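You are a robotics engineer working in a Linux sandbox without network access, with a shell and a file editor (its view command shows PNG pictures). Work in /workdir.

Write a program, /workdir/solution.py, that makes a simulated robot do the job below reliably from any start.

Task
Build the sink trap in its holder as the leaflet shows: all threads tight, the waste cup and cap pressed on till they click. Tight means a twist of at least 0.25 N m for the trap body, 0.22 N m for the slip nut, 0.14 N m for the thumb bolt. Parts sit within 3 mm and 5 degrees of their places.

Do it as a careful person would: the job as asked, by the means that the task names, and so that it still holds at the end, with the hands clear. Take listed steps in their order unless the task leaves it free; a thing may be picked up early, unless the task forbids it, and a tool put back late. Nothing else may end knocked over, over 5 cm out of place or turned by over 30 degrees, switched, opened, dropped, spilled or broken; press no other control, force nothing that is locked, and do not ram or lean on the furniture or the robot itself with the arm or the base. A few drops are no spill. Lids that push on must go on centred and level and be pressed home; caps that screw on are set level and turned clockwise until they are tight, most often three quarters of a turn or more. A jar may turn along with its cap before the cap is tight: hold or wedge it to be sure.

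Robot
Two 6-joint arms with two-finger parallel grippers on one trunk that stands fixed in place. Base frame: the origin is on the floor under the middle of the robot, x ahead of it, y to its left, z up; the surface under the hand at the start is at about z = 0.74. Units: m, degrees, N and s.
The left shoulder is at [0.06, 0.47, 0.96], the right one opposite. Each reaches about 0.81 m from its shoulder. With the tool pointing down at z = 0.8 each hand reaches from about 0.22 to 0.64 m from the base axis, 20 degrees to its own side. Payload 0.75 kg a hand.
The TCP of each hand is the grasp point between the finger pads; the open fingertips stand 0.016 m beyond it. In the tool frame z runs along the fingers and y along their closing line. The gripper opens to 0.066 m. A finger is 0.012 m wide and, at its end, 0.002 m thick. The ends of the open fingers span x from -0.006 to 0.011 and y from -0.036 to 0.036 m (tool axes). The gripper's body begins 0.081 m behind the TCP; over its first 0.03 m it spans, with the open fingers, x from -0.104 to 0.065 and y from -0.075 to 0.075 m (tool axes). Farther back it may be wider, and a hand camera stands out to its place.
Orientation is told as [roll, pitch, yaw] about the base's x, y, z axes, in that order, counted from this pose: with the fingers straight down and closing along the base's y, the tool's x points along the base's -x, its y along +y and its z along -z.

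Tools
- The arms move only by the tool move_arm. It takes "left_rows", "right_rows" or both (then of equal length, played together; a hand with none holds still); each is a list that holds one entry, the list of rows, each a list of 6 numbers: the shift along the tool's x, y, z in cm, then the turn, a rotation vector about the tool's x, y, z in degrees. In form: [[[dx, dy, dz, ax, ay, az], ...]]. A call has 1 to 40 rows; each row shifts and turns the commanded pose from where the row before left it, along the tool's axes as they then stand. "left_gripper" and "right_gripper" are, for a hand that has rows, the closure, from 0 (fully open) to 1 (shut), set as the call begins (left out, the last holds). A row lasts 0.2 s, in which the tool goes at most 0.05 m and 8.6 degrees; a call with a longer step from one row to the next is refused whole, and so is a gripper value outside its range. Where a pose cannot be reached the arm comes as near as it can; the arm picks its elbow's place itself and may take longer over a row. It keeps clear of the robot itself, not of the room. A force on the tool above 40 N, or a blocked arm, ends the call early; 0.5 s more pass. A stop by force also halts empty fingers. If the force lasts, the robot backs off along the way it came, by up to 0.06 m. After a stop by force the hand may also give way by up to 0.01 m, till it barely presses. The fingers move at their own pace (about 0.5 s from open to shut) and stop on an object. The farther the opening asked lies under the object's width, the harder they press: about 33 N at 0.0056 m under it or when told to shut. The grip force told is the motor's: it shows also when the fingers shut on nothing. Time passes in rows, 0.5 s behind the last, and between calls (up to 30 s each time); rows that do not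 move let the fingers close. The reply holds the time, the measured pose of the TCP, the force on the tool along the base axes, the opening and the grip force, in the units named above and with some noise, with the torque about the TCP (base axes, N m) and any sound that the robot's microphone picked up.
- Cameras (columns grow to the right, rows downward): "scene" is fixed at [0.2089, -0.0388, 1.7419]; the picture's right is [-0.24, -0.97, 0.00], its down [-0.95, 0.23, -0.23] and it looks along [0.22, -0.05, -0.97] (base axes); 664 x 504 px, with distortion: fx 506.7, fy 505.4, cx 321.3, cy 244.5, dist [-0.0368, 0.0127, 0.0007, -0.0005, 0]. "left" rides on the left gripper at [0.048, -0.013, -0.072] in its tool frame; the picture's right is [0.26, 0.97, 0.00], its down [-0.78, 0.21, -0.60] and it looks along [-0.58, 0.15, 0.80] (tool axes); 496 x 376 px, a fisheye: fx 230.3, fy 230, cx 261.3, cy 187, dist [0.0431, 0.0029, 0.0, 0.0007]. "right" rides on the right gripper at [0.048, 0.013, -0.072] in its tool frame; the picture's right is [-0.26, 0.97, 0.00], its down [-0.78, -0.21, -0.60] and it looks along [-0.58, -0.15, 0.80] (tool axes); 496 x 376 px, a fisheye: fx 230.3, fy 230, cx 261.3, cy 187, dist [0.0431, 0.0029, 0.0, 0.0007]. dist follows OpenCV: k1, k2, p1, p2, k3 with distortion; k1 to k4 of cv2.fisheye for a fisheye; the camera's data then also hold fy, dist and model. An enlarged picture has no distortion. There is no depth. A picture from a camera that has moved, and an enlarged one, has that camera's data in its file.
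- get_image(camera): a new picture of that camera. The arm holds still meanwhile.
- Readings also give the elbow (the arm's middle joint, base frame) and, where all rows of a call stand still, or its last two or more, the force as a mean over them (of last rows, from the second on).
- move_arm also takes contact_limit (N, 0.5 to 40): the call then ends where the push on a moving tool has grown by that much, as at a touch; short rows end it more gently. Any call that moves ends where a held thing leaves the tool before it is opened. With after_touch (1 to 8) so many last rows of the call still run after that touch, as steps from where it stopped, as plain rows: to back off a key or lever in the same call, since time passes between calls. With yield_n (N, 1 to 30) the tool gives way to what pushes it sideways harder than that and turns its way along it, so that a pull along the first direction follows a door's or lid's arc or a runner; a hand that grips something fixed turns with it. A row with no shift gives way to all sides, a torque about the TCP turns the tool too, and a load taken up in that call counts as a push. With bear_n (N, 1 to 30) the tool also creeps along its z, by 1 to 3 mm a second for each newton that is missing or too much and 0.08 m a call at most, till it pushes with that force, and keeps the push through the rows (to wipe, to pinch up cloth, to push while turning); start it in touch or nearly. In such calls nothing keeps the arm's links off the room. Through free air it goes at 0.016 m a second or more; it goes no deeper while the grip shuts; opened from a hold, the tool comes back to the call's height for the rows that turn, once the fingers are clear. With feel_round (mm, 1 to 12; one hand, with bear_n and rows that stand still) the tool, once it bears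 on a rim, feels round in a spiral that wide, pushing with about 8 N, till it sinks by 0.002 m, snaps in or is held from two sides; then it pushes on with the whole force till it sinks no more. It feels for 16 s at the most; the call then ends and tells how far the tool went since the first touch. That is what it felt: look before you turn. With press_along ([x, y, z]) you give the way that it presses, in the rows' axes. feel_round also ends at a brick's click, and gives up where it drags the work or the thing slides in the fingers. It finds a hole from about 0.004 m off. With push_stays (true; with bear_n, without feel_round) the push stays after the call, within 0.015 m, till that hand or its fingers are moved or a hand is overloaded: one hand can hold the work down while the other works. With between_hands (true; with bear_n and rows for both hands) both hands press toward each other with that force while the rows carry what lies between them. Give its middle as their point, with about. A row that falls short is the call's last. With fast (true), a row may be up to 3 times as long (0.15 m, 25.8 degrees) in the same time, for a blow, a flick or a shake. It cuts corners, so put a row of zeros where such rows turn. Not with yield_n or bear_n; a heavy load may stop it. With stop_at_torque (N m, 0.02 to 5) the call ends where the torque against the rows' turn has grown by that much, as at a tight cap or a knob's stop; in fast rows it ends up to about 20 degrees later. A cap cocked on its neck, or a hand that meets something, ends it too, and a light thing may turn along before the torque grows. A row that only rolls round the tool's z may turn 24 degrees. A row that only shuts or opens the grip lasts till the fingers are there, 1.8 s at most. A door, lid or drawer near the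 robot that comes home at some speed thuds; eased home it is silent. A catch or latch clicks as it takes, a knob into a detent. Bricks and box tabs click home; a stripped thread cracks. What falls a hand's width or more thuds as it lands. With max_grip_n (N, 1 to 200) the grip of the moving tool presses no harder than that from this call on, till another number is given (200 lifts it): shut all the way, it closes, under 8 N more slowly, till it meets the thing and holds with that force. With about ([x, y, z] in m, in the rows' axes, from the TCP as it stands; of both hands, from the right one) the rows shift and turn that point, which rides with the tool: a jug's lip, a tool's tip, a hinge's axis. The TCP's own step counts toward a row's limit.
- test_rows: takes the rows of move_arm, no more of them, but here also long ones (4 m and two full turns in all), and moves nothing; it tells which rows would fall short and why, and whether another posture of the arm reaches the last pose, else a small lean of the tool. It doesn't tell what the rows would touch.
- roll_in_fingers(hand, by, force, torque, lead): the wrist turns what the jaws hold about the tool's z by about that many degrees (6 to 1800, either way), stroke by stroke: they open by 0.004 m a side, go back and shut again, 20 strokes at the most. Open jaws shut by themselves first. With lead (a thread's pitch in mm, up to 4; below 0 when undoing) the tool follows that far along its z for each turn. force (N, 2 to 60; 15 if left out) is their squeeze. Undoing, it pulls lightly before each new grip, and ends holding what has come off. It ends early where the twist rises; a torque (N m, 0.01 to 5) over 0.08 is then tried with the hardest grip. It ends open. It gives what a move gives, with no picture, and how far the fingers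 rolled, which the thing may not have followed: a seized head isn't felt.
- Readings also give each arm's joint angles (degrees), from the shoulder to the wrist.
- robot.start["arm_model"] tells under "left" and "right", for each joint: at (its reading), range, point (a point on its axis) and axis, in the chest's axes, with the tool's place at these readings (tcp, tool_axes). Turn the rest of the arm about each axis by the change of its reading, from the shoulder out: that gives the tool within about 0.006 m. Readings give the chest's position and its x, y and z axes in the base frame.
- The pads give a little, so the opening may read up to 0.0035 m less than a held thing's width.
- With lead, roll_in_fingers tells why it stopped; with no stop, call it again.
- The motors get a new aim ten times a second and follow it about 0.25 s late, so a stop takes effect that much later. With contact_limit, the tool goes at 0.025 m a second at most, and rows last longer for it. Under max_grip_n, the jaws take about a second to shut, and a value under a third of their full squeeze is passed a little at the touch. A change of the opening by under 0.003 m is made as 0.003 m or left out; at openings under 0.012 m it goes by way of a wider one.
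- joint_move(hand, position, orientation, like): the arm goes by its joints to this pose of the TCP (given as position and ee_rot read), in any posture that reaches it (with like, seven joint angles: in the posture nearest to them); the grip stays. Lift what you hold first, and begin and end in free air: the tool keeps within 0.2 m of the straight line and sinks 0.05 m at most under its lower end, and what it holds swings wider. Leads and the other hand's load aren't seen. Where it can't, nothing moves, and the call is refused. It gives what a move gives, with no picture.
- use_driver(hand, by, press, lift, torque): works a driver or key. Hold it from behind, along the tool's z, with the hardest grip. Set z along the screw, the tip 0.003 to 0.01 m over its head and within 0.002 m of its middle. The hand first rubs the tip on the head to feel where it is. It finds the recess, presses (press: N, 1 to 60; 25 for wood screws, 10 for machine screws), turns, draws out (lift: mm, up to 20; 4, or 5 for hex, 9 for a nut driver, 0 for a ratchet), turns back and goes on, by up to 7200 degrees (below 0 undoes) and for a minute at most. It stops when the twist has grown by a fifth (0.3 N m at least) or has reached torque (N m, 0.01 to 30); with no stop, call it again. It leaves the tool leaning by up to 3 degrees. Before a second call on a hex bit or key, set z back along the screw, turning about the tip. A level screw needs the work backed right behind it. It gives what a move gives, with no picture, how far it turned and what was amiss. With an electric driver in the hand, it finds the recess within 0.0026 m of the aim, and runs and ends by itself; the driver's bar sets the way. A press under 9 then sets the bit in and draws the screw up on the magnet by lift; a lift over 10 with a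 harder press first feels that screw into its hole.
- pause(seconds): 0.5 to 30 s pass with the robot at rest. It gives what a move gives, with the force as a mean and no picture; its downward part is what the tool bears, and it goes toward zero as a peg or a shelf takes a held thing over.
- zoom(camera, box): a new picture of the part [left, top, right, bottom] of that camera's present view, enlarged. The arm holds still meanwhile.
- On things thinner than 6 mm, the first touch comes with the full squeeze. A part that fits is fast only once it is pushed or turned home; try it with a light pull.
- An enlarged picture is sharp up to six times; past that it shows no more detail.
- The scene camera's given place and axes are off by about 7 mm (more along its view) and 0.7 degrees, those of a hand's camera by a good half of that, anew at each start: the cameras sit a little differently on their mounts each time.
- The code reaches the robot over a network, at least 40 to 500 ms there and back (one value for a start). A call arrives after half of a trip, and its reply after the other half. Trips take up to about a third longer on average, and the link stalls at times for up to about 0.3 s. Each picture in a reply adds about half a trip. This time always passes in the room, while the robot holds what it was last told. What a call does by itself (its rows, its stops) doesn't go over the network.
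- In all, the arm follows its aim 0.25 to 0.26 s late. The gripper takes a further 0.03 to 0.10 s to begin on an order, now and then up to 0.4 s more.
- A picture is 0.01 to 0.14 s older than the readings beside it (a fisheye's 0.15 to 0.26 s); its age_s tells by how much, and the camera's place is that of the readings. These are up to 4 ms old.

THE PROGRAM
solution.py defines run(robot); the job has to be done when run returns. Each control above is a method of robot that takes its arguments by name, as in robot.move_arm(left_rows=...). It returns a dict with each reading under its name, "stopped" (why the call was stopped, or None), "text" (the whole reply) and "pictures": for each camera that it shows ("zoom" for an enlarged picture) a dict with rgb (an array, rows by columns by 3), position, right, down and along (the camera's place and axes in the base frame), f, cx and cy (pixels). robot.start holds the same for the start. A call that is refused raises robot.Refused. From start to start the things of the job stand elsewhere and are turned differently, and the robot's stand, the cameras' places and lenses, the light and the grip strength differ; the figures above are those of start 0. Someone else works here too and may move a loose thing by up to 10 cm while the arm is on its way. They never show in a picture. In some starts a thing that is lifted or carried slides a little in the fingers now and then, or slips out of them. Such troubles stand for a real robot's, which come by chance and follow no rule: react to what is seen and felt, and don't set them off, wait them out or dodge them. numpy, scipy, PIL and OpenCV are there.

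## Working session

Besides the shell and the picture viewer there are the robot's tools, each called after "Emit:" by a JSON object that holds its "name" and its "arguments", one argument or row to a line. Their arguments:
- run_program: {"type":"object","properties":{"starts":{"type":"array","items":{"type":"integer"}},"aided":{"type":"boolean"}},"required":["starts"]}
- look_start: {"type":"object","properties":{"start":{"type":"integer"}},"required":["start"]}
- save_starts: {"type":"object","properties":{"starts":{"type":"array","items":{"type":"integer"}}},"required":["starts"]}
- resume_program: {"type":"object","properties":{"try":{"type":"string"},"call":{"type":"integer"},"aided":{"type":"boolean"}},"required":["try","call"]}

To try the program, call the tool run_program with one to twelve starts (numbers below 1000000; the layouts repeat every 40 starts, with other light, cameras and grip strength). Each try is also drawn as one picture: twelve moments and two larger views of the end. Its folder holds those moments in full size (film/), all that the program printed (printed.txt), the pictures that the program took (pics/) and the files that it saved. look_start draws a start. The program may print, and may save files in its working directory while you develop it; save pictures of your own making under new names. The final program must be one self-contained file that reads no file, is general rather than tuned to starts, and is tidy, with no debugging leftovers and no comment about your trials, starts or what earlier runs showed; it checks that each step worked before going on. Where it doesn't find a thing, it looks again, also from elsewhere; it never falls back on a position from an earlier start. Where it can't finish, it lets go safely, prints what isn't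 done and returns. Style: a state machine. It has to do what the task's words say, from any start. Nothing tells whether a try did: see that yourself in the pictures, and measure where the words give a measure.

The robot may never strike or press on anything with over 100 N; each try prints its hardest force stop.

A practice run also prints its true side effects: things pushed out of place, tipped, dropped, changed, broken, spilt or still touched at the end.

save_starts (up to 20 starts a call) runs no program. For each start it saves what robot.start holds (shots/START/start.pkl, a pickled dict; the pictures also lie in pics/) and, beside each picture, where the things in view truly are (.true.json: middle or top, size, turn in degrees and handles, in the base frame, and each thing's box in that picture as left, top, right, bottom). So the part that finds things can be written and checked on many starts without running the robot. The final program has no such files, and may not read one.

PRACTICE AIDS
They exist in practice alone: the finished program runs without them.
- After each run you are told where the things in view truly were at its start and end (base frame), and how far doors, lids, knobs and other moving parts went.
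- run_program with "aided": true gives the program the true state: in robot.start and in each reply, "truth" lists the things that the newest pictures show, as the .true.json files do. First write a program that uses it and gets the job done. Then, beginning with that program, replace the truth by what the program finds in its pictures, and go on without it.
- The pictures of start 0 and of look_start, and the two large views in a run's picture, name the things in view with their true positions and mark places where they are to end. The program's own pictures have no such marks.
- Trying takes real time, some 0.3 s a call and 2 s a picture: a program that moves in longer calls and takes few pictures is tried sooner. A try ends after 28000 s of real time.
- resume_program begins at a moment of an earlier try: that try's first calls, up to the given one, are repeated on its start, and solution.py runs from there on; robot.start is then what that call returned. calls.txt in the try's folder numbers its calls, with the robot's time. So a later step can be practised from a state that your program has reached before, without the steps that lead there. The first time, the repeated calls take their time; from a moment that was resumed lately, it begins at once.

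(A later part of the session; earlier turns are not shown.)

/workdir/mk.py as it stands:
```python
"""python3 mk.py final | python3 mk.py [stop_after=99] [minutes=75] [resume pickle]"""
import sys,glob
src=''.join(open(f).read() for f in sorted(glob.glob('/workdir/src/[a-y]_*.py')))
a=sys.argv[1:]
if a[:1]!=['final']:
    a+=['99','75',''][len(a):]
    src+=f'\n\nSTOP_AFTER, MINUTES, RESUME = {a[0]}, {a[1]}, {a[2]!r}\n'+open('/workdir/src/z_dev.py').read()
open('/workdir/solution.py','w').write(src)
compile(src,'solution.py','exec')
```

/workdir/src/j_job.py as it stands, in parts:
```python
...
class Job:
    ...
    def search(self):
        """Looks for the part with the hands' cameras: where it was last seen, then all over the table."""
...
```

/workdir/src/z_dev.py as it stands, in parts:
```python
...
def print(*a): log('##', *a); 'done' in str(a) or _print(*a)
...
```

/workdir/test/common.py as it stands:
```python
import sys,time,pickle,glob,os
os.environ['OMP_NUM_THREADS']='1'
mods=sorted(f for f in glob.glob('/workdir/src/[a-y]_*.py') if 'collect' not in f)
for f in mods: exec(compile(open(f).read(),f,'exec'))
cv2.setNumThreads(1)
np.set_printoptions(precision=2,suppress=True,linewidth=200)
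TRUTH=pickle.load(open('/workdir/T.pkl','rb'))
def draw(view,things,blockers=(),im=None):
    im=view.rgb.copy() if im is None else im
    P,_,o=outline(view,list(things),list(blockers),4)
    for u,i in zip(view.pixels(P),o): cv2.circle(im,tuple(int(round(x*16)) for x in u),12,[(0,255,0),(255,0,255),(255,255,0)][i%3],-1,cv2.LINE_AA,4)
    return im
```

```bash
cd /workdir && cat > test/boltturn.py <<'EOF'
import sys,re,glob,numpy as np
for d in sorted(glob.glob(f'/workdir/runs/{sys.argv[1]}_start*')):
    on=False; ys=[]; gf=[]; dry=None; pts=[]
    for l in open(d+'/out.txt',errors='ignore'):
        if re.match(r'[a-z_]+ \[',l):
            on='thumb bolt' in l
            if on and l.startswith('insert'): ys=[]
        if not on: continue
        if 'squeeze#' in l: gf.append(float(l.split('gf')[1]))
        if 'sweep' in l: n=int(float(re.search(r'span (\d+)',l)[1])/7-1e-9)+1; dry='next'
        if 'stroke#' in l:
            m=re.search(r'turned (\d+) Mz (.*) truth (\S+) (\S+)',l); v=[x.split('@') for x in m[2].split()]
            if dry=='next': k=len(v)-1 if len(v)-1 in(n,n+1) else n; dry=[int(x[0]) for x in v[:k]]; v=v[k:]
            y=float(m[3])
            if not ys: ys=[(y,35.)]; continue
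            y0,t0=ys[-1]
            if len(v)>1 and len(v[0])>1: pts+=[(t0+((y0-float(x[1])+10)%360-10),int(x[0])-f) for x,f in zip(v,dry)]
            ys.append((y,t0+((y0-y+10)%360-10)))
    if len(ys)>3:
        p=np.array(pts); s=' '.join(f'{a}:{p[(p[:,0]>=a)&(p[:,0]<a+15),1].mean():.0f}' for a in range(1665,1800,15) if ((p[:,0]>=a)&(p[:,0]<a+15)).any())
        print(d[-7:],'total',ys[-1][1],'grip',max(gf),s)
EOF
python3 test/boltturn.py 036;  python3 test/boltturn.py 034
```

```text
_start1 total 1779.0 grip 33.4 1665:4 1680:-1 1695:1 1710:4 1725:7 1740:14 1755:16 1770:16
start14 total 1770.0 grip 32.3 1665:5 1680:2 1695:5 1710:4 1725:10 1740:14 1755:15 1770:16
start18 total 1766.0 grip 29.8 1665:4 1680:5 1695:-1 1710:8 1725:12 1740:14 1755:16
_start2 total 1791.0 grip 33.3 1710:2 1725:3 1740:9 1755:10 1770:15 1785:12
start25 total 1774.0 grip 29.4 1665:3 1680:-0 1695:3 1710:5 1725:10 1740:11 1755:20 1770:19
start27 total 1770.0 grip 33.3 1710:2 1725:6 1740:14 1755:15 1770:26
start31 total 1777.0 grip 33.3 1665:-1 1680:-2 1695:1 1710:0 1725:7 1740:16 1755:16 1770:15
start36 total 1774.0 grip 33.6 1665:2 1680:2 1695:1 1710:4 1725:6 1740:14 1755:15 1770:14
_start6 total 1774.0 grip 33.4 1665:4 1680:-1 1695:-2 1710:4 1725:12 1740:13 1755:19 1770:23
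_start0 total 1777.0 grip 33.0 1665:-1 1680:6 1695:3 1710:6 1725:8 1740:10 1755:20 1770:18
start15 total 1801.0 grip 32.6 1695:-2 1710:3 1725:0 1740:4 1755:10 1770:14 1785:20
start26 total 1766.0 grip 34.2 1665:-0 1680:2 1695:4 1710:8 1725:9 1740:16 1755:22
_start3 total 1756.0 grip 26.6 1725:9 1740:15 1755:15
start33 total 1768.0 grip 29.2 1665:6 1680:5 1695:2 1710:2 1725:9 1740:14 1755:20
_start4 total 1774.0 grip 31.1 1665:4 1680:2 1695:-1 1710:2 1725:11 1740:11 1755:16 1770:13
_start5 total 1773.0 grip 26.4 1680:3 1695:-1 1710:7 1725:2 1740:14 1755:13 1770:13
_start9 total 1774.0 grip 32.4 1665:4 1680:0 1695:0 1710:2 1725:10 1740:10 1755:14 1770:15
```

```bash
cd /workdir && python3 mk.py final && python3 test/lint.py; python3 test/plans.py 7 8 22 17 12 16 2>&1 | tail -8 | cut -c1-220; python3 mk.py 99 105; (nohup nice python3 test/survey.py > /tmp/survey_all.txt 2>&1 &)
```

```text
unused local moments in gravity_torques
unused local z in distance
unused local radial in distance
unused local strength in edge_map
unused local things in quality
unused local but in obstacles
unused local but in axis
unused local part in take_from_trap
unused local area in find_parts
unused local blockers in find_parts
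unused local any_way in find_parts
unused local view in best_rival
unused local blockers in best_rival
unused local cheapest in put_down
unused local height in put_down
unused local pose in holding
unused local costs in sweep
unused local aimed in viewpoint
unused local elsewhere in unplaced
unused globals []
unused methods []
unknown attrs []
7 [ 45 -12] 13s cup R36:0.1w|rin R36:0.0w|bod L112f>lie>L52:3.0w [R28 120 3.0]|tub R36:0.0w|was R36:0.0vw|nut R28:0.1vww [R28 120 3.0]|cup R36:0.0w|rin R36:0.0ww|str R36:0.0w|bol R68f:3.7vww H68f [R36 90 4.3]|cap R28:0.1
8 [45  4] 7s cup L36:0.0|rin L36:0.0ww|bod L36:0.0w [L28 120 3.1]|tub L36:0.0w|was L36:0.1w|nut L36:0.0w [L28 120 3.2]|cup R36:0.1ww|rin R36:0.1w|str R36:0.2w|bol R124>lie>R52:0.8ww H68f [L44 100 4.0]|cap R36:0.3w
22 [45 -6] 7s cup L36:0.0w|rin L36:0.0w|bod L68:4.8w [R28 120 3.0]|tub R36:0.0w|was L44:0.4ww|nut R36:0.0w [R28 120 3.0]|cup R36:0.0w|rin R36:0.0w|str R36:0.0w|bol R100>lie>R52:0.6ww H68f [R44 110 3.7]|cap R36:0.3w
17 [45 -6] 12s cup L36:0.1|rin L36:0.0w|bod L100>lie>R52:0.9w [R28 120 3.0]|tub R36:0.0w|was R36:0.1vw|nut L44:0.7w [R28 120 3.0]|cup R36:0.0w|rin R36:0.0w|str R36:0.0w|bol R68f:4.0vww H68f [R44 110 3.7]|cap R28:0.1w
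12 [45 -2] 5s cup L36:0.0w|rin L36:0.0w|bod L52:0.8w [R36 120 3.2]|tub L36:0.0w|was L36:0.5w|nut L36:0.0w [R36 120 3.2]|cup R36:0.0w|rin R36:0.0w|str R36:0.0w|bol R68f:4.3w H68 [L44 100 4.3]|cap R28:0.2w
16 [50 -6] 6s cup L44:1.1|rin R36:0.1vw|bod L60:3.1w [R36 120 3.2]|tub L52:1.3w|was R28:0.1vw|nut R36:0.0w [R36 120 3.2]|cup R36:0.0w|rin R36:0.0ww|str R44:0.3w|bol R100>lie>R52:0.7ww H80f [R44 110 3.7]|cap R36:0.1w
```

Emit:
{"name": "run_program", "arguments": {
  "starts": [7,8,22,217,225,12,16,20,23,24,28,29],
  "aided": true
}}

```text
start 7: the program ran to its end; ended at 1467 s after 792 calls; force stops 0; side effects: none; picture: runs/039_start7/film.png
truly, at the start (base frame, m): sediment cup middle [0.498, 0.042, 0.776], turned 84.0 degrees; sealing ring middle [0.408, 0.01, 0.757], turned -90.0 degrees; dip tube middle [0.401, 0.087, 0.795], turned -88.0 degrees; red washer middle [0.329, 0.116, 0.751], turned -28.0 degrees; sealing ring middle [0.408, -0.24, 0.757], turned -90.0 degrees; waste strainer middle [0.476, -0.322, 0.756], turned 35.0 degrees; trap body middle [0.49, 0.139, 0.776], turned 77.0 degrees; slip nut middle [0.323, -0.07, 0.758], turned -90.0 degrees; waste cup middle [0.503, -0.24, 0.768], turned -90.0 degrees; thumb bolt middle [0.296, 0.01, 0.758], turned 2.0 degrees; waste cap middle [0.321, -0.223, 0.755], turned 47.0 degrees; blue work board middle [0.418, -0.115, 0.751], turned -90.0 degrees; trap holder middle [0.453, -0.115, 0.762], turned -90.0 degrees; sink trap leaflet middle [0.701, -0.13, 0.873], turned -83.0 degrees
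truly, at the end (base frame, m): sediment cup middle [0.454, -0.115, 0.786], turned 0.0 degrees; sealing ring middle [0.454, -0.114, 0.804], turned -143.0 degrees; dip tube middle [0.454, -0.115, 0.886], turned -162.0 degrees; red washer middle [0.454, -0.115, 0.877], turned -145.0 degrees; sealing ring middle [0.454, -0.115, 0.959], turned -65.0 degrees; waste strainer middle [0.454, -0.115, 0.955], turned 48.0 degrees; trap body middle [0.439, -0.114, 0.84], turned -91.0 degrees; slip nut middle [0.454, -0.115, 0.875], turned -22.0 degrees; waste cup middle [0.454, -0.115, 0.939], turned 131.0 degrees; thumb bolt middle [0.454, -0.115, 0.958], turned -118.0 degrees; waste cap middle [0.454, -0.115, 0.977], turned 41.0 degrees
trap body: there is no place to put it down
trap body: there is no place to put it down
trap body: there is no place to put it down
trap body: there is no place to put it down
trap body: there is no place to put it down
trap body: there is no place to put it down
trap body: there is no place to put it down
trap body: there is no place to put it down
The sink trap is built.

start 8: the program ran to its end; ended at 1382 s after 692 calls; force stops 0; side effects: none; picture: runs/039_start8/film.png
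truly, at the start (base frame, m): sediment cup middle [0.503, 0.16, 0.776], turned -90.0 degrees; sealing ring middle [0.408, 0.16, 0.757], turned -90.0 degrees; dip tube middle [0.391, 0.297, 0.795], turned -128.0 degrees; red washer middle [0.271, -0.004, 0.749], turned 70.0 degrees; sealing ring middle [0.408, -0.09, 0.757], turned -90.0 degrees; waste strainer middle [0.519, -0.192, 0.756], turned 16.0 degrees; trap body middle [0.488, 0.255, 0.782], turned -90.0 degrees; slip nut middle [0.291, 0.082, 0.758], turned 24.0 degrees; waste cup middle [0.503, -0.09, 0.768], turned -90.0 degrees; thumb bolt middle [0.286, -0.09, 0.758], turned -141.0 degrees; waste cap middle [0.303, -0.185, 0.755], turned 167.0 degrees; blue work board middle [0.418, 0.035, 0.751], turned -90.0 degrees; trap holder middle [0.453, 0.035, 0.762], turned -90.0 degrees
truly, at the end (base frame, m): sediment cup middle [0.454, 0.034, 0.786], turned 0.0 degrees; sealing ring middle [0.454, 0.033, 0.804], turned 127.0 degrees; dip tube middle [0.454, 0.034, 0.886], turned 86.0 degrees; red washer middle [0.454, 0.034, 0.877], turned -14.0 degrees; sealing ring middle [0.454, 0.033, 0.959], turned 174.0 degrees; waste strainer middle [0.455, 0.034, 0.955], turned 112.0 degrees; trap body middle [0.439, 0.033, 0.84], turned -88.0 degrees; slip nut middle [0.454, 0.034, 0.875], turned 77.0 degrees; waste cup middle [0.454, 0.034, 0.94], turned -148.0 degrees; thumb bolt middle [0.454, 0.034, 0.958], turned 112.0 degrees; waste cap middle [0.454, 0.034, 0.977], turned 109.0 degrees
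sediment cup: it is not where it was
The sink trap is built.

start 22: the program ran to its end; ended at 1366 s after 690 calls; force stops 0; side effects: none; picture: runs/039_start22/film.png
truly, at the start (base frame, m): sediment cup middle [0.496, 0.108, 0.776], turned -17.0 degrees; sealing ring middle [0.408, 0.06, 0.757], turned -90.0 degrees; dip tube middle [0.339, 0.131, 0.795], turned -160.0 degrees; red washer middle [0.405, 0.141, 0.751], turned -164.0 degrees; sealing ring middle [0.408, -0.19, 0.757], turned -90.0 degrees; waste strainer middle [0.513, -0.321, 0.756], turned 12.0 degrees; trap body middle [0.504, 0.217, 0.768], turned 133.0 degrees; slip nut middle [0.29, -0.157, 0.758], turned -123.0 degrees; waste cup middle [0.503, -0.19, 0.768], turned -90.0 degrees; thumb bolt middle [0.337, -0.07, 0.758], turned 103.0 degrees; waste cap middle [0.394, -0.336, 0.753], turned 85.0 degrees; trap holder middle [0.453, -0.065, 0.762], turned -90.0 degrees; blue work board middle [0.418, -0.065, 0.751], turned -90.0 degrees; sink trap leaflet middle [0.701, -0.025, 0.873], turned -98.0 degrees
truly, at the end (base frame, m): sediment cup middle [0.455, -0.064, 0.786], turned -90.0 degrees; sealing ring middle [0.455, -0.065, 0.804], turned 168.0 degrees; dip tube middle [0.455, -0.065, 0.886], turned 122.0 degrees; red washer middle [0.455, -0.064, 0.877], turned 127.0 degrees; sealing ring middle [0.455, -0.065, 0.959], turned -54.0 degrees; waste strainer middle [0.455, -0.065, 0.955], turned -73.0 degrees; trap body middle [0.44, -0.065, 0.84], turned -89.0 degrees; slip nut middle [0.455, -0.064, 0.875], turned 136.0 degrees; waste cup middle [0.455, -0.065, 0.94], turned 147.0 degrees; thumb bolt middle [0.455, -0.065, 0.958], turned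 -21.0 degrees; waste cap middle [0.455, -0.065, 0.977], turned 156.0 degrees
The sink trap is built.

start 217: the program ran to its end; ended at 281 s after 193 calls; force stops 0; side effects: bt body is still touched; picture: runs/039_start217/film.png
truly, at the start (base frame, m): sediment cup middle [0.503, 0.06, 0.776], turned -90.0 degrees; sealing ring middle [0.408, 0.06, 0.757], turned -90.0 degrees; dip tube middle [0.293, -0.058, 0.795], turned -105.0 degrees; red washer middle [0.271, 0.1, 0.749], turned 158.0 degrees; sealing ring middle [0.408, -0.19, 0.757], turned -90.0 degrees; waste strainer middle [0.503, -0.28, 0.756], turned -90.0 degrees; trap body middle [0.521, 0.194, 0.776], turned 78.0 degrees; slip nut middle [0.282, 0.208, 0.755], turned -139.0 degrees; waste cup middle [0.503, -0.19, 0.768], turned -90.0 degrees; thumb bolt middle [0.314, -0.006, 0.758], turned 41.0 degrees; waste cap middle [0.304, -0.224, 0.755], turned -127.0 degrees; trap holder middle [0.453, -0.065, 0.762], turned -90.0 degrees; blue work board middle [0.418, -0.065, 0.751], turned -90.0 degrees; sink trap leaflet middle [0.694, 0.035, 0.873], turned -87.0 degrees
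truly, at the end (base frame, m): sediment cup middle [0.453, -0.064, 0.786], turned -180.0 degrees; sealing ring middle [0.452, -0.065, 0.804], turned -161.0 degrees; dip tube middle [0.293, -0.058, 0.795], turned -105.0 degrees; red washer middle [0.271, 0.1, 0.749], turned 158.0 degrees; sealing ring middle [0.408, -0.19, 0.757], turned -90.0 degrees; waste strainer middle [0.503, -0.28, 0.756], turned -90.0 degrees; trap body middle [0.427, 0.539, 1.019], turned -14.0 degrees; slip nut middle [0.282, 0.208, 0.755], turned -139.0 degrees; waste cup middle [0.503, -0.19, 0.768], turned -90.0 degrees; thumb bolt middle [0.315, -0.005, 0.758], turned 40.0 degrees; waste cap middle [0.304, -0.224, 0.755], turned -127.0 degrees
trap body: there is no place to put it down
trap body: there is no place to put it down
trap body: there is no place to put it down
trap body: there is no place to put it down
trap body: there is no place to put it down
trap body: there is no place to put it down
trap body: there is no place to put it down
trap body: there is no place to put it down
trap body: there is no place to put it down
trap body: there is no place to put it down

start 225: the program ran to its end; ended at 1765 s after 881 calls; force stops 0; side effects: none; picture: runs/039_start225/film.png
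truly, at the start (base frame, m): sediment cup middle [0.58, 0.009, 0.776], turned 167.0 degrees; sealing ring middle [0.458, 0.01, 0.757], turned -90.0 degrees; dip tube middle [0.485, 0.217, 0.756], turned 1.0 degrees; red washer middle [0.451, 0.088, 0.751], turned 17.0 degrees; sealing ring middle [0.458, -0.24, 0.757], turned -90.0 degrees; waste strainer middle [0.673, -0.375, 0.748], turned 18.0 degrees; trap body middle [0.544, 0.166, 0.768], turned 119.0 degrees; slip nut middle [0.34, -0.078, 0.758], turned 20.0 degrees; waste cup middle [0.553, -0.24, 0.768], turned -90.0 degrees; thumb bolt middle [0.351, -0.25, 0.758], turned -93.0 degrees; waste cap middle [0.365, -0.393, 0.752], turned -119.0 degrees; blue work board middle [0.468, -0.115, 0.751], turned -90.0 degrees; trap holder middle [0.503, -0.115, 0.762], turned -90.0 degrees
truly, at the end (base frame, m): sediment cup middle [0.504, -0.115, 0.786], turned -180.0 degrees; sealing ring middle [0.503, -0.114, 0.804], turned -18.0 degrees; dip tube middle [0.504, -0.115, 0.886], turned 177.0 degrees; red washer middle [0.504, -0.115, 0.877], turned -88.0 degrees; sealing ring middle [0.504, -0.115, 0.959], turned -66.0 degrees; waste strainer middle [0.504, -0.115, 0.955], turned 33.0 degrees; trap body middle [0.489, -0.114, 0.84], turned -92.0 degrees; slip nut middle [0.504, -0.115, 0.875], turned 165.0 degrees; waste cup middle [0.504, -0.115, 0.94], turned -80.0 degrees; thumb bolt middle [0.504, -0.115, 0.958], turned -143.0 degrees; waste cap middle [0.504, -0.115, 0.977], turned -47.0 degrees
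dip tube: it is not where it was
dip tube: it is not where it was
dip tube: it is not seen to sit right
dip tube: it is not where it was
The sink trap is built.

start 12: the program ran to its end; ended at 1387 s after 742 calls; force stops 0; side effects: none; picture: runs/039_start12/film.png
truly, at the start (base frame, m): sediment cup middle [0.503, 0.11, 0.776], turned -90.0 degrees; sealing ring middle [0.408, 0.11, 0.757], turned -90.0 degrees; dip tube middle [0.31, 0.159, 0.795], turned -108.0 degrees; red washer middle [0.277, 0.248, 0.748], turned -64.0 degrees; sealing ring middle [0.408, -0.14, 0.757], turned -90.0 degrees; waste strainer middle [0.498, -0.251, 0.756], turned 93.0 degrees; trap body middle [0.471, 0.216, 0.776], turned -82.0 degrees; slip nut middle [0.288, 0.019, 0.758], turned -110.0 degrees; waste cup middle [0.503, -0.14, 0.768], turned -90.0 degrees; thumb bolt middle [0.347, -0.196, 0.758], turned 148.0 degrees; waste cap middle [0.288, -0.269, 0.755], turned -46.0 degrees; trap holder middle [0.453, -0.015, 0.762], turned -90.0 degrees; blue work board middle [0.418, -0.015, 0.751], turned -90.0 degrees; sink trap leaflet middle [0.704, 0.016, 0.873], turned -85.0 degrees
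truly, at the end (base frame, m): sediment cup middle [0.454, -0.016, 0.786], turned 180.0 degrees; sealing ring middle [0.453, -0.016, 0.804], turned -157.0 degrees; dip tube middle [0.455, -0.016, 0.886], turned 175.0 degrees; red washer middle [0.455, -0.015, 0.877], turned -3.0 degrees; sealing ring middle [0.454, -0.016, 0.959], turned -35.0 degrees; waste strainer middle [0.455, -0.016, 0.955], turned 146.0 degrees; trap body middle [0.439, -0.016, 0.84], turned -90.0 degrees; slip nut middle [0.454, -0.016, 0.875], turned -32.0 degrees; waste cup middle [0.455, -0.016, 0.94], turned -171.0 degrees; thumb bolt middle [0.455, -0.016, 0.958], turned -134.0 degrees; waste cap middle [0.455, -0.016, 0.977], turned -100.0 degrees
dip tube: no hand can take it from where it lies
red washer: it is not where it was
The sink trap is built.

start 16: the program ran to its end; ended at 1368 s after 694 calls; force stops 0; side effects: none; picture: runs/039_start16/film.png
truly, at the start (base frame, m): sediment cup middle [0.553, 0.079, 0.776], turned -15.0 degrees; sealing ring middle [0.458, 0.06, 0.757], turned -90.0 degrees; dip tube middle [0.379, 0.191, 0.795], turned 76.0 degrees; red washer middle [0.354, 0.042, 0.751], turned 163.0 degrees; sealing ring middle [0.458, -0.19, 0.757], turned -90.0 degrees; waste strainer middle [0.542, -0.335, 0.755], turned 86.0 degrees; trap body middle [0.584, 0.202, 0.776], turned 43.0 degrees; slip nut middle [0.336, -0.064, 0.758], turned -12.0 degrees; waste cup middle [0.544, -0.236, 0.768], turned 47.0 degrees; thumb bolt middle [0.36, -0.142, 0.758], turned 52.0 degrees; waste cap middle [0.336, -0.23, 0.755], turned 104.0 degrees; trap holder middle [0.503, -0.065, 0.762], turned -90.0 degrees; blue work board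 middle [0.468, -0.065, 0.751], turned -90.0 degrees; sink trap leaflet middle [0.755, -0.091, 0.873], turned -94.0 degrees
truly, at the end (base frame, m): sediment cup middle [0.503, -0.064, 0.786], turned -90.0 degrees; sealing ring middle [0.503, -0.063, 0.804], turned -161.0 degrees; dip tube middle [0.503, -0.064, 0.886], turned 150.0 degrees; red washer middle [0.504, -0.064, 0.877], turned 153.0 degrees; sealing ring middle [0.503, -0.064, 0.959], turned -64.0 degrees; waste strainer middle [0.504, -0.064, 0.955], turned 93.0 degrees; trap body middle [0.488, -0.064, 0.84], turned -91.0 degrees; slip nut middle [0.503, -0.064, 0.875], turned 28.0 degrees; waste cup middle [0.503, -0.064, 0.94], turned 14.0 degrees; thumb bolt middle [0.503, -0.064, 0.958], turned -72.0 degrees; waste cap middle [0.503, -0.064, 0.977], turned -8.0 degrees
The sink trap is built.

start 20: the program ran to its end; ended at 1569 s after 734 calls; force stops 0; side effects: none; picture: runs/039_start20/film.png
truly, at the start (base frame, m): sediment cup middle [0.487, 0.059, 0.776], turned -107.0 degrees; sealing ring middle [0.408, 0.06, 0.757], turned -90.0 degrees; dip tube middle [0.306, -0.08, 0.795], turned -144.0 degrees; red washer middle [0.286, 0.127, 0.751], turned 92.0 degrees; sealing ring middle [0.408, -0.19, 0.757], turned -90.0 degrees; waste strainer middle [0.483, -0.318, 0.756], turned 72.0 degrees; trap body middle [0.501, 0.19, 0.776], turned -178.0 degrees; slip nut middle [0.306, 0.002, 0.758], turned -18.0 degrees; waste cup middle [0.531, -0.206, 0.768], turned 6.0 degrees; thumb bolt middle [0.35, 0.067, 0.758], turned -13.0 degrees; waste cap middle [0.299, -0.202, 0.755], turned 86.0 degrees; trap holder middle [0.453, -0.065, 0.762], turned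 -90.0 degrees; blue work board middle [0.418, -0.065, 0.751], turned -90.0 degrees; sink trap leaflet middle [0.676, -0.075, 0.873], turned -90.0 degrees
truly, at the end (base frame, m): sediment cup middle [0.454, -0.065, 0.786], turned 180.0 degrees; sealing ring middle [0.453, -0.065, 0.804], turned -123.0 degrees; dip tube middle [0.454, -0.065, 0.886], turned -78.0 degrees; red washer middle [0.453, -0.065, 0.877], turned 67.0 degrees; sealing ring middle [0.454, -0.065, 0.959], turned 1.0 degrees; waste strainer middle [0.454, -0.065, 0.955], turned 85.0 degrees; trap body middle [0.439, -0.066, 0.84], turned -88.0 degrees; slip nut middle [0.454, -0.065, 0.875], turned -78.0 degrees; waste cup middle [0.454, -0.065, 0.94], turned 3.0 degrees; thumb bolt middle [0.454, -0.065, 0.958], turned 171.0 degrees; waste cap middle [0.454, -0.065, 0.977], turned -24.0 degrees
The sink trap is built.

start 23: the program ran to its end; ended at 1709 s after 958 calls; force stops 0; side effects: none; picture: runs/039_start23/film.png
truly, at the start (base frame, m): sediment cup middle [0.538, 0.02, 0.776], turned -30.0 degrees; sealing ring middle [0.458, 0.01, 0.757], turned -90.0 degrees; dip tube middle [0.368, 0.008, 0.795], turned 0.0 degrees; red washer middle [0.332, -0.192, 0.751], turned -86.0 degrees; sealing ring middle [0.458, -0.24, 0.757], turned -90.0 degrees; waste strainer middle [0.571, -0.352, 0.756], turned 76.0 degrees; trap body middle [0.541, 0.155, 0.776], turned 55.0 degrees; slip nut middle [0.361, -0.122, 0.758], turned -56.0 degrees; waste cup middle [0.572, -0.245, 0.768], turned -22.0 degrees; thumb bolt middle [0.324, -0.303, 0.757], turned -157.0 degrees; waste cap middle [0.427, -0.368, 0.755], turned 162.0 degrees; blue work board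 middle [0.468, -0.115, 0.751], turned -90.0 degrees; trap holder middle [0.503, -0.115, 0.762], turned -90.0 degrees; sink trap leaflet middle [0.747, -0.142, 0.873], turned -95.0 degrees
truly, at the end (base frame, m): sediment cup middle [0.504, -0.114, 0.786], turned -90.0 degrees; sealing ring middle [0.504, -0.113, 0.804], turned 153.0 degrees; dip tube middle [0.504, -0.114, 0.886], turned 80.0 degrees; red washer middle [0.504, -0.114, 0.877], turned 149.0 degrees; sealing ring middle [0.504, -0.114, 0.959], turned -57.0 degrees; waste strainer middle [0.504, -0.114, 0.955], turned 99.0 degrees; trap body middle [0.489, -0.114, 0.84], turned -90.0 degrees; slip nut middle [0.504, -0.114, 0.875], turned -19.0 degrees; waste cup middle [0.504, -0.114, 0.94], turned -7.0 degrees; thumb bolt middle [0.504, -0.114, 0.958], turned -98.0 degrees; waste cap middle [0.504, -0.114, 0.977], turned -149.0 degrees
waste cup: the right arm was stopped: stopped in row 6 (right hand): the held thing left the tool; the commanded pose is now the measured one
thumb bolt: the right arm was stopped: stopped in row 1 (right hand): the held thing left the tool; the commanded pose is now the measured one
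thumb bolt: the fingers closed to 0 mm on it
thumb bolt: it is not seen to sit right
The sink trap is built.

start 24: the program ran to its end; ended at 1965 s after 853 calls; force stops 0; side effects: none; picture: runs/039_start24/film.png
truly, at the start (base frame, m): sediment cup middle [0.553, 0.11, 0.776], turned -90.0 degrees; sealing ring middle [0.458, 0.11, 0.757], turned -90.0 degrees; dip tube middle [0.451, 0.227, 0.795], turned -100.0 degrees; red washer middle [0.345, 0.136, 0.751], turned 11.0 degrees; sealing ring middle [0.458, -0.14, 0.757], turned -90.0 degrees; waste strainer middle [0.592, -0.294, 0.753], turned -30.0 degrees; trap body middle [0.621, 0.239, 0.768], turned 177.0 degrees; slip nut middle [0.382, 0.228, 0.758], turned -35.0 degrees; waste cup middle [0.577, -0.165, 0.768], turned 26.0 degrees; thumb bolt middle [0.388, -0.165, 0.758], turned 56.0 degrees; waste cap middle [0.325, -0.146, 0.754], turned 87.0 degrees; blue work board middle [0.468, -0.015, 0.751], turned -90.0 degrees; trap holder middle [0.503, -0.015, 0.762], turned -90.0 degrees; sink trap leaflet middle [0.723, -0.015, 0.873], turned -90.0 degrees
truly, at the end (base frame, m): sediment cup middle [0.504, -0.014, 0.786], turned -90.0 degrees; sealing ring middle [0.504, -0.015, 0.804], turned -174.0 degrees; dip tube middle [0.504, -0.014, 0.886], turned 138.0 degrees; red washer middle [0.504, -0.014, 0.877], turned -14.0 degrees; sealing ring middle [0.504, -0.014, 0.959], turned -11.0 degrees; waste strainer middle [0.504, -0.014, 0.955], turned 36.0 degrees; trap body middle [0.489, -0.014, 0.84], turned -90.0 degrees; slip nut middle [0.504, -0.014, 0.875], turned 28.0 degrees; waste cup middle [0.504, -0.014, 0.94], turned -1.0 degrees; thumb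 bolt middle [0.504, -0.014, 0.958], turned -122.0 degrees; waste cap middle [0.504, -0.014, 0.977], turned -17.0 degrees
red washer: the left arm was stopped: stopped in row 5 (left hand): the held thing left the tool; the commanded pose is now the measured one
waste strainer: the right arm was stopped: stopped in row 5 (right hand): the held thing left the tool; the commanded pose is now the measured one
The sink trap is built.

start 28: the program ran to its end; ended at 1568 s after 838 calls; force stops 0; side effects: none; picture: runs/039_start28/film.png
truly, at the start (base frame, m): sediment cup middle [0.553, 0.11, 0.776], turned -90.0 degrees; sealing ring middle [0.458, 0.11, 0.757], turned -90.0 degrees; dip tube middle [0.355, 0.249, 0.795], turned -107.0 degrees; red washer middle [0.384, 0.148, 0.751], turned 99.0 degrees; sealing ring middle [0.458, -0.14, 0.757], turned -90.0 degrees; waste strainer middle [0.554, -0.255, 0.756], turned 75.0 degrees; trap body middle [0.512, 0.206, 0.776], turned -169.0 degrees; slip nut middle [0.313, 0.087, 0.755], turned 145.0 degrees; waste cup middle [0.54, -0.167, 0.768], turned -173.0 degrees; thumb bolt middle [0.486, -0.224, 0.758], turned 31.0 degrees; waste cap middle [0.425, -0.256, 0.755], turned 5.0 degrees; blue work board middle [0.468, -0.015, 0.751], turned -90.0 degrees; trap holder middle [0.503, -0.015, 0.762], turned -90.0 degrees
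truly, at the end (base frame, m): sediment cup middle [0.503, -0.015, 0.786], turned -180.0 degrees; sealing ring middle [0.503, -0.015, 0.804], turned -145.0 degrees; dip tube middle [0.503, -0.016, 0.886], turned 168.0 degrees; red washer middle [0.502, -0.015, 0.877], turned -178.0 degrees; sealing ring middle [0.502, -0.016, 0.959], turned -40.0 degrees; waste strainer middle [0.502, -0.016, 0.955], turned 148.0 degrees; trap body middle [0.488, -0.016, 0.84], turned -88.0 degrees; slip nut middle [0.503, -0.015, 0.875], turned 76.0 degrees; waste cup middle [0.503, -0.016, 0.94], turned 123.0 degrees; thumb bolt middle [0.503, -0.016, 0.958], turned -131.0 degrees; waste cap middle [0.503, -0.016, 0.977], turned -61.0 degrees
The sink trap is built.

start 29: the program ran to its end; ended at 1532 s after 824 calls; force stops 0; side effects: none; picture: runs/039_start29/film.png
truly, at the start (base frame, m): sediment cup middle [0.553, 0.11, 0.776], turned -90.0 degrees; sealing ring middle [0.458, 0.11, 0.757], turned -90.0 degrees; dip tube middle [0.346, 0.22, 0.795], turned -122.0 degrees; red washer middle [0.437, 0.186, 0.751], turned 64.0 degrees; sealing ring middle [0.458, -0.14, 0.757], turned -90.0 degrees; waste strainer middle [0.573, -0.249, 0.756], turned -72.0 degrees; trap body middle [0.541, 0.238, 0.776], turned -154.0 degrees; slip nut middle [0.391, -0.191, 0.758], turned -3.0 degrees; waste cup middle [0.553, -0.14, 0.768], turned -90.0 degrees; thumb bolt middle [0.366, 0.153, 0.758], turned 60.0 degrees; waste cap middle [0.482, -0.234, 0.755], turned -156.0 degrees; blue work board middle [0.468, -0.015, 0.751], turned -90.0 degrees; trap holder middle [0.503, -0.015, 0.762], turned -90.0 degrees
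truly, at the end (base frame, m): sediment cup middle [0.504, -0.016, 0.786], turned -90.0 degrees; sealing ring middle [0.504, -0.017, 0.804], turned -137.0 degrees; dip tube middle [0.505, -0.015, 0.886], turned -44.0 degrees; red washer middle [0.504, -0.016, 0.877], turned -54.0 degrees; sealing ring middle [0.505, -0.015, 0.959], turned -13.0 degrees; waste strainer middle [0.505, -0.015, 0.955], turned 24.0 degrees; trap body middle [0.489, -0.015, 0.84], turned -91.0 degrees; slip nut middle [0.504, -0.016, 0.875], turned -80.0 degrees; waste cup middle [0.505, -0.015, 0.939], turned -135.0 degrees; thumb bolt middle [0.505, -0.015, 0.958], turned -153.0 degrees; waste cap middle [0.505, -0.015, 0.977], turned -114.0 degrees
waste cap: it is not where it was
The sink trap is built.
```

```bash
cd /workdir && wc -l src/* && cat src/h_planning.py
```

```text
   191 src/a_geometry.py
   251 src/b_shapes.py
   298 src/c_vision.py
   288 src/d_arm.py
   194 src/e_parts.py
   290 src/f_seeing.py
    80 src/g_looking.py
   258 src/h_planning.py
   326 src/i_hands.py
   255 src/j_job.py
   123 src/z_dev.py
  2554 total
# ---------------------------------------------------------------------------------------- planning

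STAND_OFF = 62 * MM
STEEPEST = 72 * DEG  # the most that a hand leans when it picks or places
LEEWAY = 3 * MM  # by which a part may sit deeper in the fingers than planned
STAGING_COST = 6.0  # of putting a part down to take it anew, in units of strain
SHARED_REACH = (0.38, 0.0)  # where both hands get at a thing most easily
OUTLET_TO_THE_FRONT = np.pi + 7.5 * DEG  # how the trap body starts on its thread to end as the leaflet shows


@dataclass
class Pick:
    """How to take a part, and where to put it down first if it cannot go straight into the trap."""
    arm: Arm
    grip: Grip
    pose: np.ndarray  # of the part, among those that look alike
    tool: np.ndarray
    rest: np.ndarray
    cost: float


@dataclass
class Sweep:
    """How a hand holds a part in the trap, and over which headings it can turn it clockwise."""
    arm: Arm
    pitch: float
    flip: float
    start: float
    span: float
    cost: float


@cache
def grasps(part, grip):
    """The tool's poses in the part's frame, without those that differ only by the part's symmetry."""
    headings = circle(24)[:24 // part.sides] if part.sides else [0.0]
    return np.array([grip.tool(heading, pitch * DEG, flip)
                     for heading, pitch, flip in product(headings, grip.pitches, (0, np.pi))])


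class Planner:
    """Chooses arms, grasps and paths by what they cost in strain and in closeness to other things."""

    def __init__(self, world, arms):
        self.world, self.arms = world, arms

    def crowding(self, centres, radii, near=(), others=(), margin=5 * MM):
        """The cost of coming close to things, infinite at a touch. Fingers may come near some of them."""
        ground = self.world.ground_level(centres.reshape(-1, 3)).reshape(centres.shape[:-1])
        close = np.minimum(centres[..., 2] - radii - ground, clearance(centres, radii, near))
        apart = clearance(centres, radii, [*self.world.obstacles(but=near), *others], 4 * margin + 20 * MM)
        room = (np.minimum(apart, close + 5 * MM) / (margin + 0.4 * radii)).min(-1)
        touch = (np.minimum(apart, close) < 0.3 * radii - 0.5 * MM).any(-1)
        return np.where(touch, np.inf, 6 * np.maximum(1 - room, 0) ** 2)

    def costs(self, arm, tools, stand_offs, width, near=(), others=(), steepest=STEEPEST, margin=5 * MM):
        """The cost of bringing the tool to each pose from its stand-off; infinite where that cannot be."""
        pitch = np.pi - tilt_of(tools)
        costs, upright = np.full(pitch.shape, np.inf), pitch < steepest
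        joints, before = arm.solve(tools[upright]), arm.solve(stand_offs[upright])
        effort = strain(joints) + strain(before) / 2 + ((pitch[upright] / steepest - 0.45) / 0.36) ** 2
        usable = (effort < 20) & (abs(joints - before).max(-1) < 60 * DEG)
        effort[usable] += self.crowding(*arm.balls(joints[usable], width), near, others, margin)
        usable &= effort < 20
        effort[usable] += self.crowding(*arm.balls(before[usable], width), (), others, margin + 12 * MM) / 2
        costs[upright] = np.where(usable, effort, np.inf)
        return costs

    # Taking parts and bringing them in

    def resting_costs(self, arm, part, pose, tools, width):
        """For tool poses that hold the part where it rests outside the trap."""
        near = [Thing(part.name, part.shape, pose), *self.world.trap]
        return self.costs(arm, tools, backed(tools, STAND_OFF), width, near)

    def entering_costs(self, arm, part, held, width, leeway=0.0):
        """The part's spins on the trap's axis, and the cost of each with each way (columns) to hold it."""
        spins = circle(4) if part.sides == 4 else circle(24) + OUTLET_TO_THE_FRONT
        tools = (self.world.axis() @ shift(z=part.entry * MM + leeway) @ rz(spins))[:, None] @ held
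        near = [*self.world.trap, Thing(part.name, part.shape, shift(z=-1))]
        costs = self.costs(arm, tools, raised(tools, (part.mouth + 30 - part.entry) * MM), width, near)
        costs += 1.5 * (tools[..., 2, 0] > 0)  # a camera on the high side sees little under the part
        if part.turns:
            costs = 0.6 * costs + 0.2 * (np.roll(costs, 1, 0) + np.roll(costs, 2, 0))
        if part.sides == 1:
            costs[1:] += 3 * STAGING_COST
        return spins, costs

    def rests(self, part):
        """Poses in which the part can be put down: for each way to turn it, a few level spots with room around."""
        world, rests = self.world, []
        spots = apply(world.board.pose, np.c_[grid(range(-8, 4), range(-18, 19)) * 0.02, np.zeros(444)])
        spots[:, 2] = world.ground_level(spots, fittings=False)
        others = [world.fittings(), *world.obstacles(but=[part])]
        turns = list(rz(circle(4 if part.sides == 1 else 1))) if part.stands else []
        for roll in part.lying:
            turns += list(rz(circle(8)) @ ry(np.pi / 2) @ rz(roll * DEG))
        for turn in grounded(part, turns):
            skin = apply(turn, part.shape.skin[::7])
            footprint = spots[:, None] + skin + 10 * MM * unit(skin * (1, 1, 0))
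            levels = world.ground_level(footprint.reshape(-1, 3)).reshape(len(spots), -1)
            room = clearance(spots[:, None] + skin, 0, others, 60 * MM).min(1)
            merit = room - 0.2 * norm(spots[:, :2] - SHARED_REACH)
            merit[(np.ptp(levels, axis=1) > MM) | (room < 15 * MM)] = -np.inf
            for _ in range(6):
                if np.isfinite(merit.max()):
                    rests.append(shift(*spots[merit.argmax()]) @ turn)
                    merit[norm(spots - spots[merit.argmax()]) < 0.1] = -np.inf
        return rests

    def put_down(self, arm, part, wanted):
        """Where the arm can let go of its load: in the wanted rest, else in any, else a little above one."""
        def cheapest(rest):
            poses = part.alike(rest)
            costs = self.resting_costs(arm, part, rest, poses @ inverse(arm.load.pose), arm.width + 16 * MM)
            return costs.min(), poses[costs.argmin()]

        choices = [] if wanted is None else list(product([[wanted]], (0, LEEWAY)))
        for rests, height in choices + list(product([self.rests(part)], LEEWAY * np.array([0, 1, 3, 7]))):
            cost, pose = min([(np.inf, None)] + [cheapest(raised(rest, height)) for rest in rests], key=itemgetter(0))
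            if np.isfinite(cost):
                return pose
        raise Setback("there is no place to put it down")

    def cost_of(self, part, pick, tool):
        """What a pick costs with the tool in this pose, now that the part has been seen from nearby."""
        pose = self.world.loose[part.name].pose
        cost = self.resting_costs(pick.arm, part, pose, tool[None], pick.grip.opening)[0]
        if pick.rest is None:
            cost += self.entering_costs(pick.arm, part, inverse(pose) @ tool[None], pick.grip.width * MM)[1].min()
        return cost

    def pick(self, part, restlessness=0.0, stagings=0):
        """The cheapest way to take a loose part and get it into the trap; restlessness varies the choice."""
        hands = list(product(self.arms, part.grips))
        ways = [(arm, grip, held) for arm, grip in hands for held in grasps(part, grip)]

        def holding(pose):
            return np.hstack([self.resting_costs(arm, part, pose, part.alike(pose)[:, None] @ grasps(part, grip),
                                                 grip.opening) for arm, grip in hands])

        pose = self.world.loose[part.name].pose
        taking = holding(pose)
        taking += restlessness * RANDOM.random(taking.shape)
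        ahead = np.hstack([self.entering_costs(arm, part, grasps(part, grip), grip.width * MM)[1].min(0)
                           for arm, grip in hands])
        detour, next_rests = STAGING_COST * (1 + stagings), [None] * len(ways)
        rests = self.rests(part) if (taking + ahead).min() > detour + 1 else []
        resting = np.array([holding(rest).min(0) for rest in rests])
        for _ in range(2 if rests else 0):
            staged = detour + resting + (resting + ahead).min(1)[:, None]
            for way in np.flatnonzero(staged.min(0) < ahead):
                ahead[way], next_rests[way] = staged[:, way].min(), rests[staged[:, way].argmin()]
        alike, way = np.unravel_index(np.argmin(taking + ahead), taking.shape)
        if not np.isfinite(taking[alike, way] + ahead[way]):
            raise Setback("no hand can take it from where it lies")
        arm, grip, held = ways[way]
        turned = part.alike(pose)[alike]
        return Pick(arm, grip, spun_like(turned, pose), turned @ held, next_rests[way], taking[alike, way] + ahead[way])

    # Turning parts

    def sweep(self, arms, part, grip, others=()):
        """The best arm, pitch and range of headings for going round a part that is in the trap."""
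        headings, sweeps = circle(72), []
        for arm, pitch, flip in product(arms, np.array(FROM_THE_TOP[:6]) * DEG, (0, np.pi)):
            tools = self.world.axis() @ shift(z=part.seat * MM) @ grip.tool(headings, pitch, flip)
            costs = self.costs(arm, tools, backed(tools, STAND_OFF), grip.opening, self.world.trap, others)
            for steps in range(6, 25, 2):
                windows = np.array([np.roll(costs, step) for step in range(steps + 1)])
                total = (windows.max(0) + windows.mean(0)) / 2 + 3 * 24 / steps + 1.5 * (flip > 0)
                sweeps.append(Sweep(arm, pitch, flip, headings[total.argmin()], steps * 5 * DEG, total.min()))
        return min(sweeps, key=lambda sweep: sweep.cost)

    def steadying(self, part):
        """For turning a part with one hand while the other holds the waste cup: sweep, helper, helper's grasp."""
        cup = PARTS["waste cup"]
        held = cup.grips[1].tool(circle(36)[:, None], np.array([52, 60, 68, 80, 90]) * DEG).reshape(-1, 4, 4)
        held = shift(z=cup.seat * MM) @ np.vstack([held, held @ shift(*PAD) @ rz(np.pi) @ shift(*-PAD)])
        tools, plans = self.world.axis() @ held, []
        for arm, helper in permutations(self.arms):
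            costs = self.costs(helper, tools, backed(tools, STAND_OFF), FULL_OPENING, self.world.trap,
                               steepest=150 * DEG)
            for k in np.argsort(costs)[:12:2]:
                if np.isfinite(costs[k]):
                    sweep = self.sweep([arm], part, part.grips[0], [helper.body(helper.solve(tools[k]))])
                    plans.append((costs[k] + sweep.cost, sweep, helper, held[k]))
        if not any(np.isfinite(plan[0]) for plan in plans):
            raise Setback("there is no room for both hands at the trap")
        return min(plans, key=itemgetter(0))[1:]

    # Getting about

    def viewpoint(self, point, distances, arms):
        """The arm and the tool pose from which a point is seen most easily."""
        aimed = shift(*point) @ hand_pose(circle(24)[:, None], np.array([8, 20, 32, 44]) * DEG)
        tools = np.vstack([backed(aimed, distance).reshape(-1, 4, 4) for distance in distances])
        costs = np.array([self.costs(arm, tools, tools, FULL_OPENING, margin=40 * MM) for arm in arms])
        costs += 8 * norm(tools[:, :3, 3] - point)
        if not np.isfinite(costs.min()):
            raise Setback("no hand can get a look at the place")
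        which, best = np.unravel_index(costs.argmin(), costs.shape)
        return arms[which], tools[best]

    def way_out(self, arm):
        """Where the hand goes to get clear of the work: back along its fingers or else up; with a load, up."""
        lowest = apply(arm.carried().pose, arm.load.shape.skin)[:, 2].min() if arm.load else arm.pad[2]
        lifted = raised(arm.tool, max(self.world.top_near(arm.pad) + 30 * MM - lowest, 10 * MM))
        ways = np.array([lifted] if arm.load else [backed(arm.tool, STAND_OFF), lifted, backed(arm.tool, 30 * MM)])
        others = [other.body() for other in self.arms if other is not arm]
        joints = arm.solve(ways)
        costs = np.minimum(strain(joints), 30) + np.where(np.isfinite(joints).all(1), 6 * np.arange(len(ways)), np.inf)
        costs += np.minimum(self.crowding(*arm.balls(np.nan_to_num(joints), arm.width), (), others), 60)
        return ways[costs.argmin()]

    def route(self, arm, goal):
        """Joint postures that lead the arm and its load clear of everything to the goal."""
        if not np.isfinite(goal).all():
            raise Setback(f"the {arm.side} arm cannot reach so far")
        others = [other.body() for other in self.arms if other is not arm]
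        ends = [arm.joints, goal]
        vias = [arm.solve(raised(arm.tool_at(end), height)) for end in ends for height in (0.05, 0.12, 0.22)]
        vias += [np.r_[end[0], np.array([-20, 100, 0, 70, 0]) * DEG] for end in ends]
        stops = ends + [via for via in vias if np.isfinite(strain(via))]

        def length(start, end):
            return norm((stops[end] - stops[start]) * (1, 1, 1, 0.4, 0.4, 0.4)) + 0.1

        @cache
        def risk(start, end):
            path = np.linspace(stops[start], stops[end], 2 + int(length(start, end) / (2.5 * DEG)))[1:]
            margin = (22 if arm.has_bearings else 45) * MM
            return self.crowding(*arm.balls(path, arm.width, loaded=True), (), others, margin).sum() / 4

        def total(measure, path):
            return sum(map(measure, path, path[1:]))

        paths = [(0, *between, 1) for count in range(4) for between in permutations(range(2, len(stops)), count)]
        least, best = np.inf, None
        for path in sorted(paths, key=partial(total, length)):
            if total(length, path) < least and total(length, path) + total(risk, path) < least:
                least, best = total(length, path) + total(risk, path), path
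        if best is None:
            raise Setback(f"the {arm.side} arm finds no free way")
        return [stops[stop] for stop in best[1:]]


def parking(arm, eye):
    """The arm's resting posture beside the board, and the one that hides least from the scene camera."""
    inward = -np.sign(SHOULDERS[arm.side][1])
    postures = [backward(arm.side, shift(0.40, -0.52 * inward, 1.02) @ hand_pose(0.0, 10 * DEG))]
    postures += [np.array([waist * inward, -25, 115, 0, 90, 0]) * DEG for waist in (0, -60, 80)]
    rays = unit(np.c_[grid(np.linspace(0.26, 0.66, 9), np.linspace(-0.48, 0.36, 18)), np.full(162, BOARD_TOP)] - eye)
    centres, radii = arm.balls(np.array(postures), FULL_OPENING)
    covered = (norm(np.cross((centres - eye)[:, :, None], rays)) < radii[:, None] + 10 * MM).any(1).sum(1)
    return postures[0], postures[np.argmin(covered + np.arange(len(postures)) * 1.5)]
```

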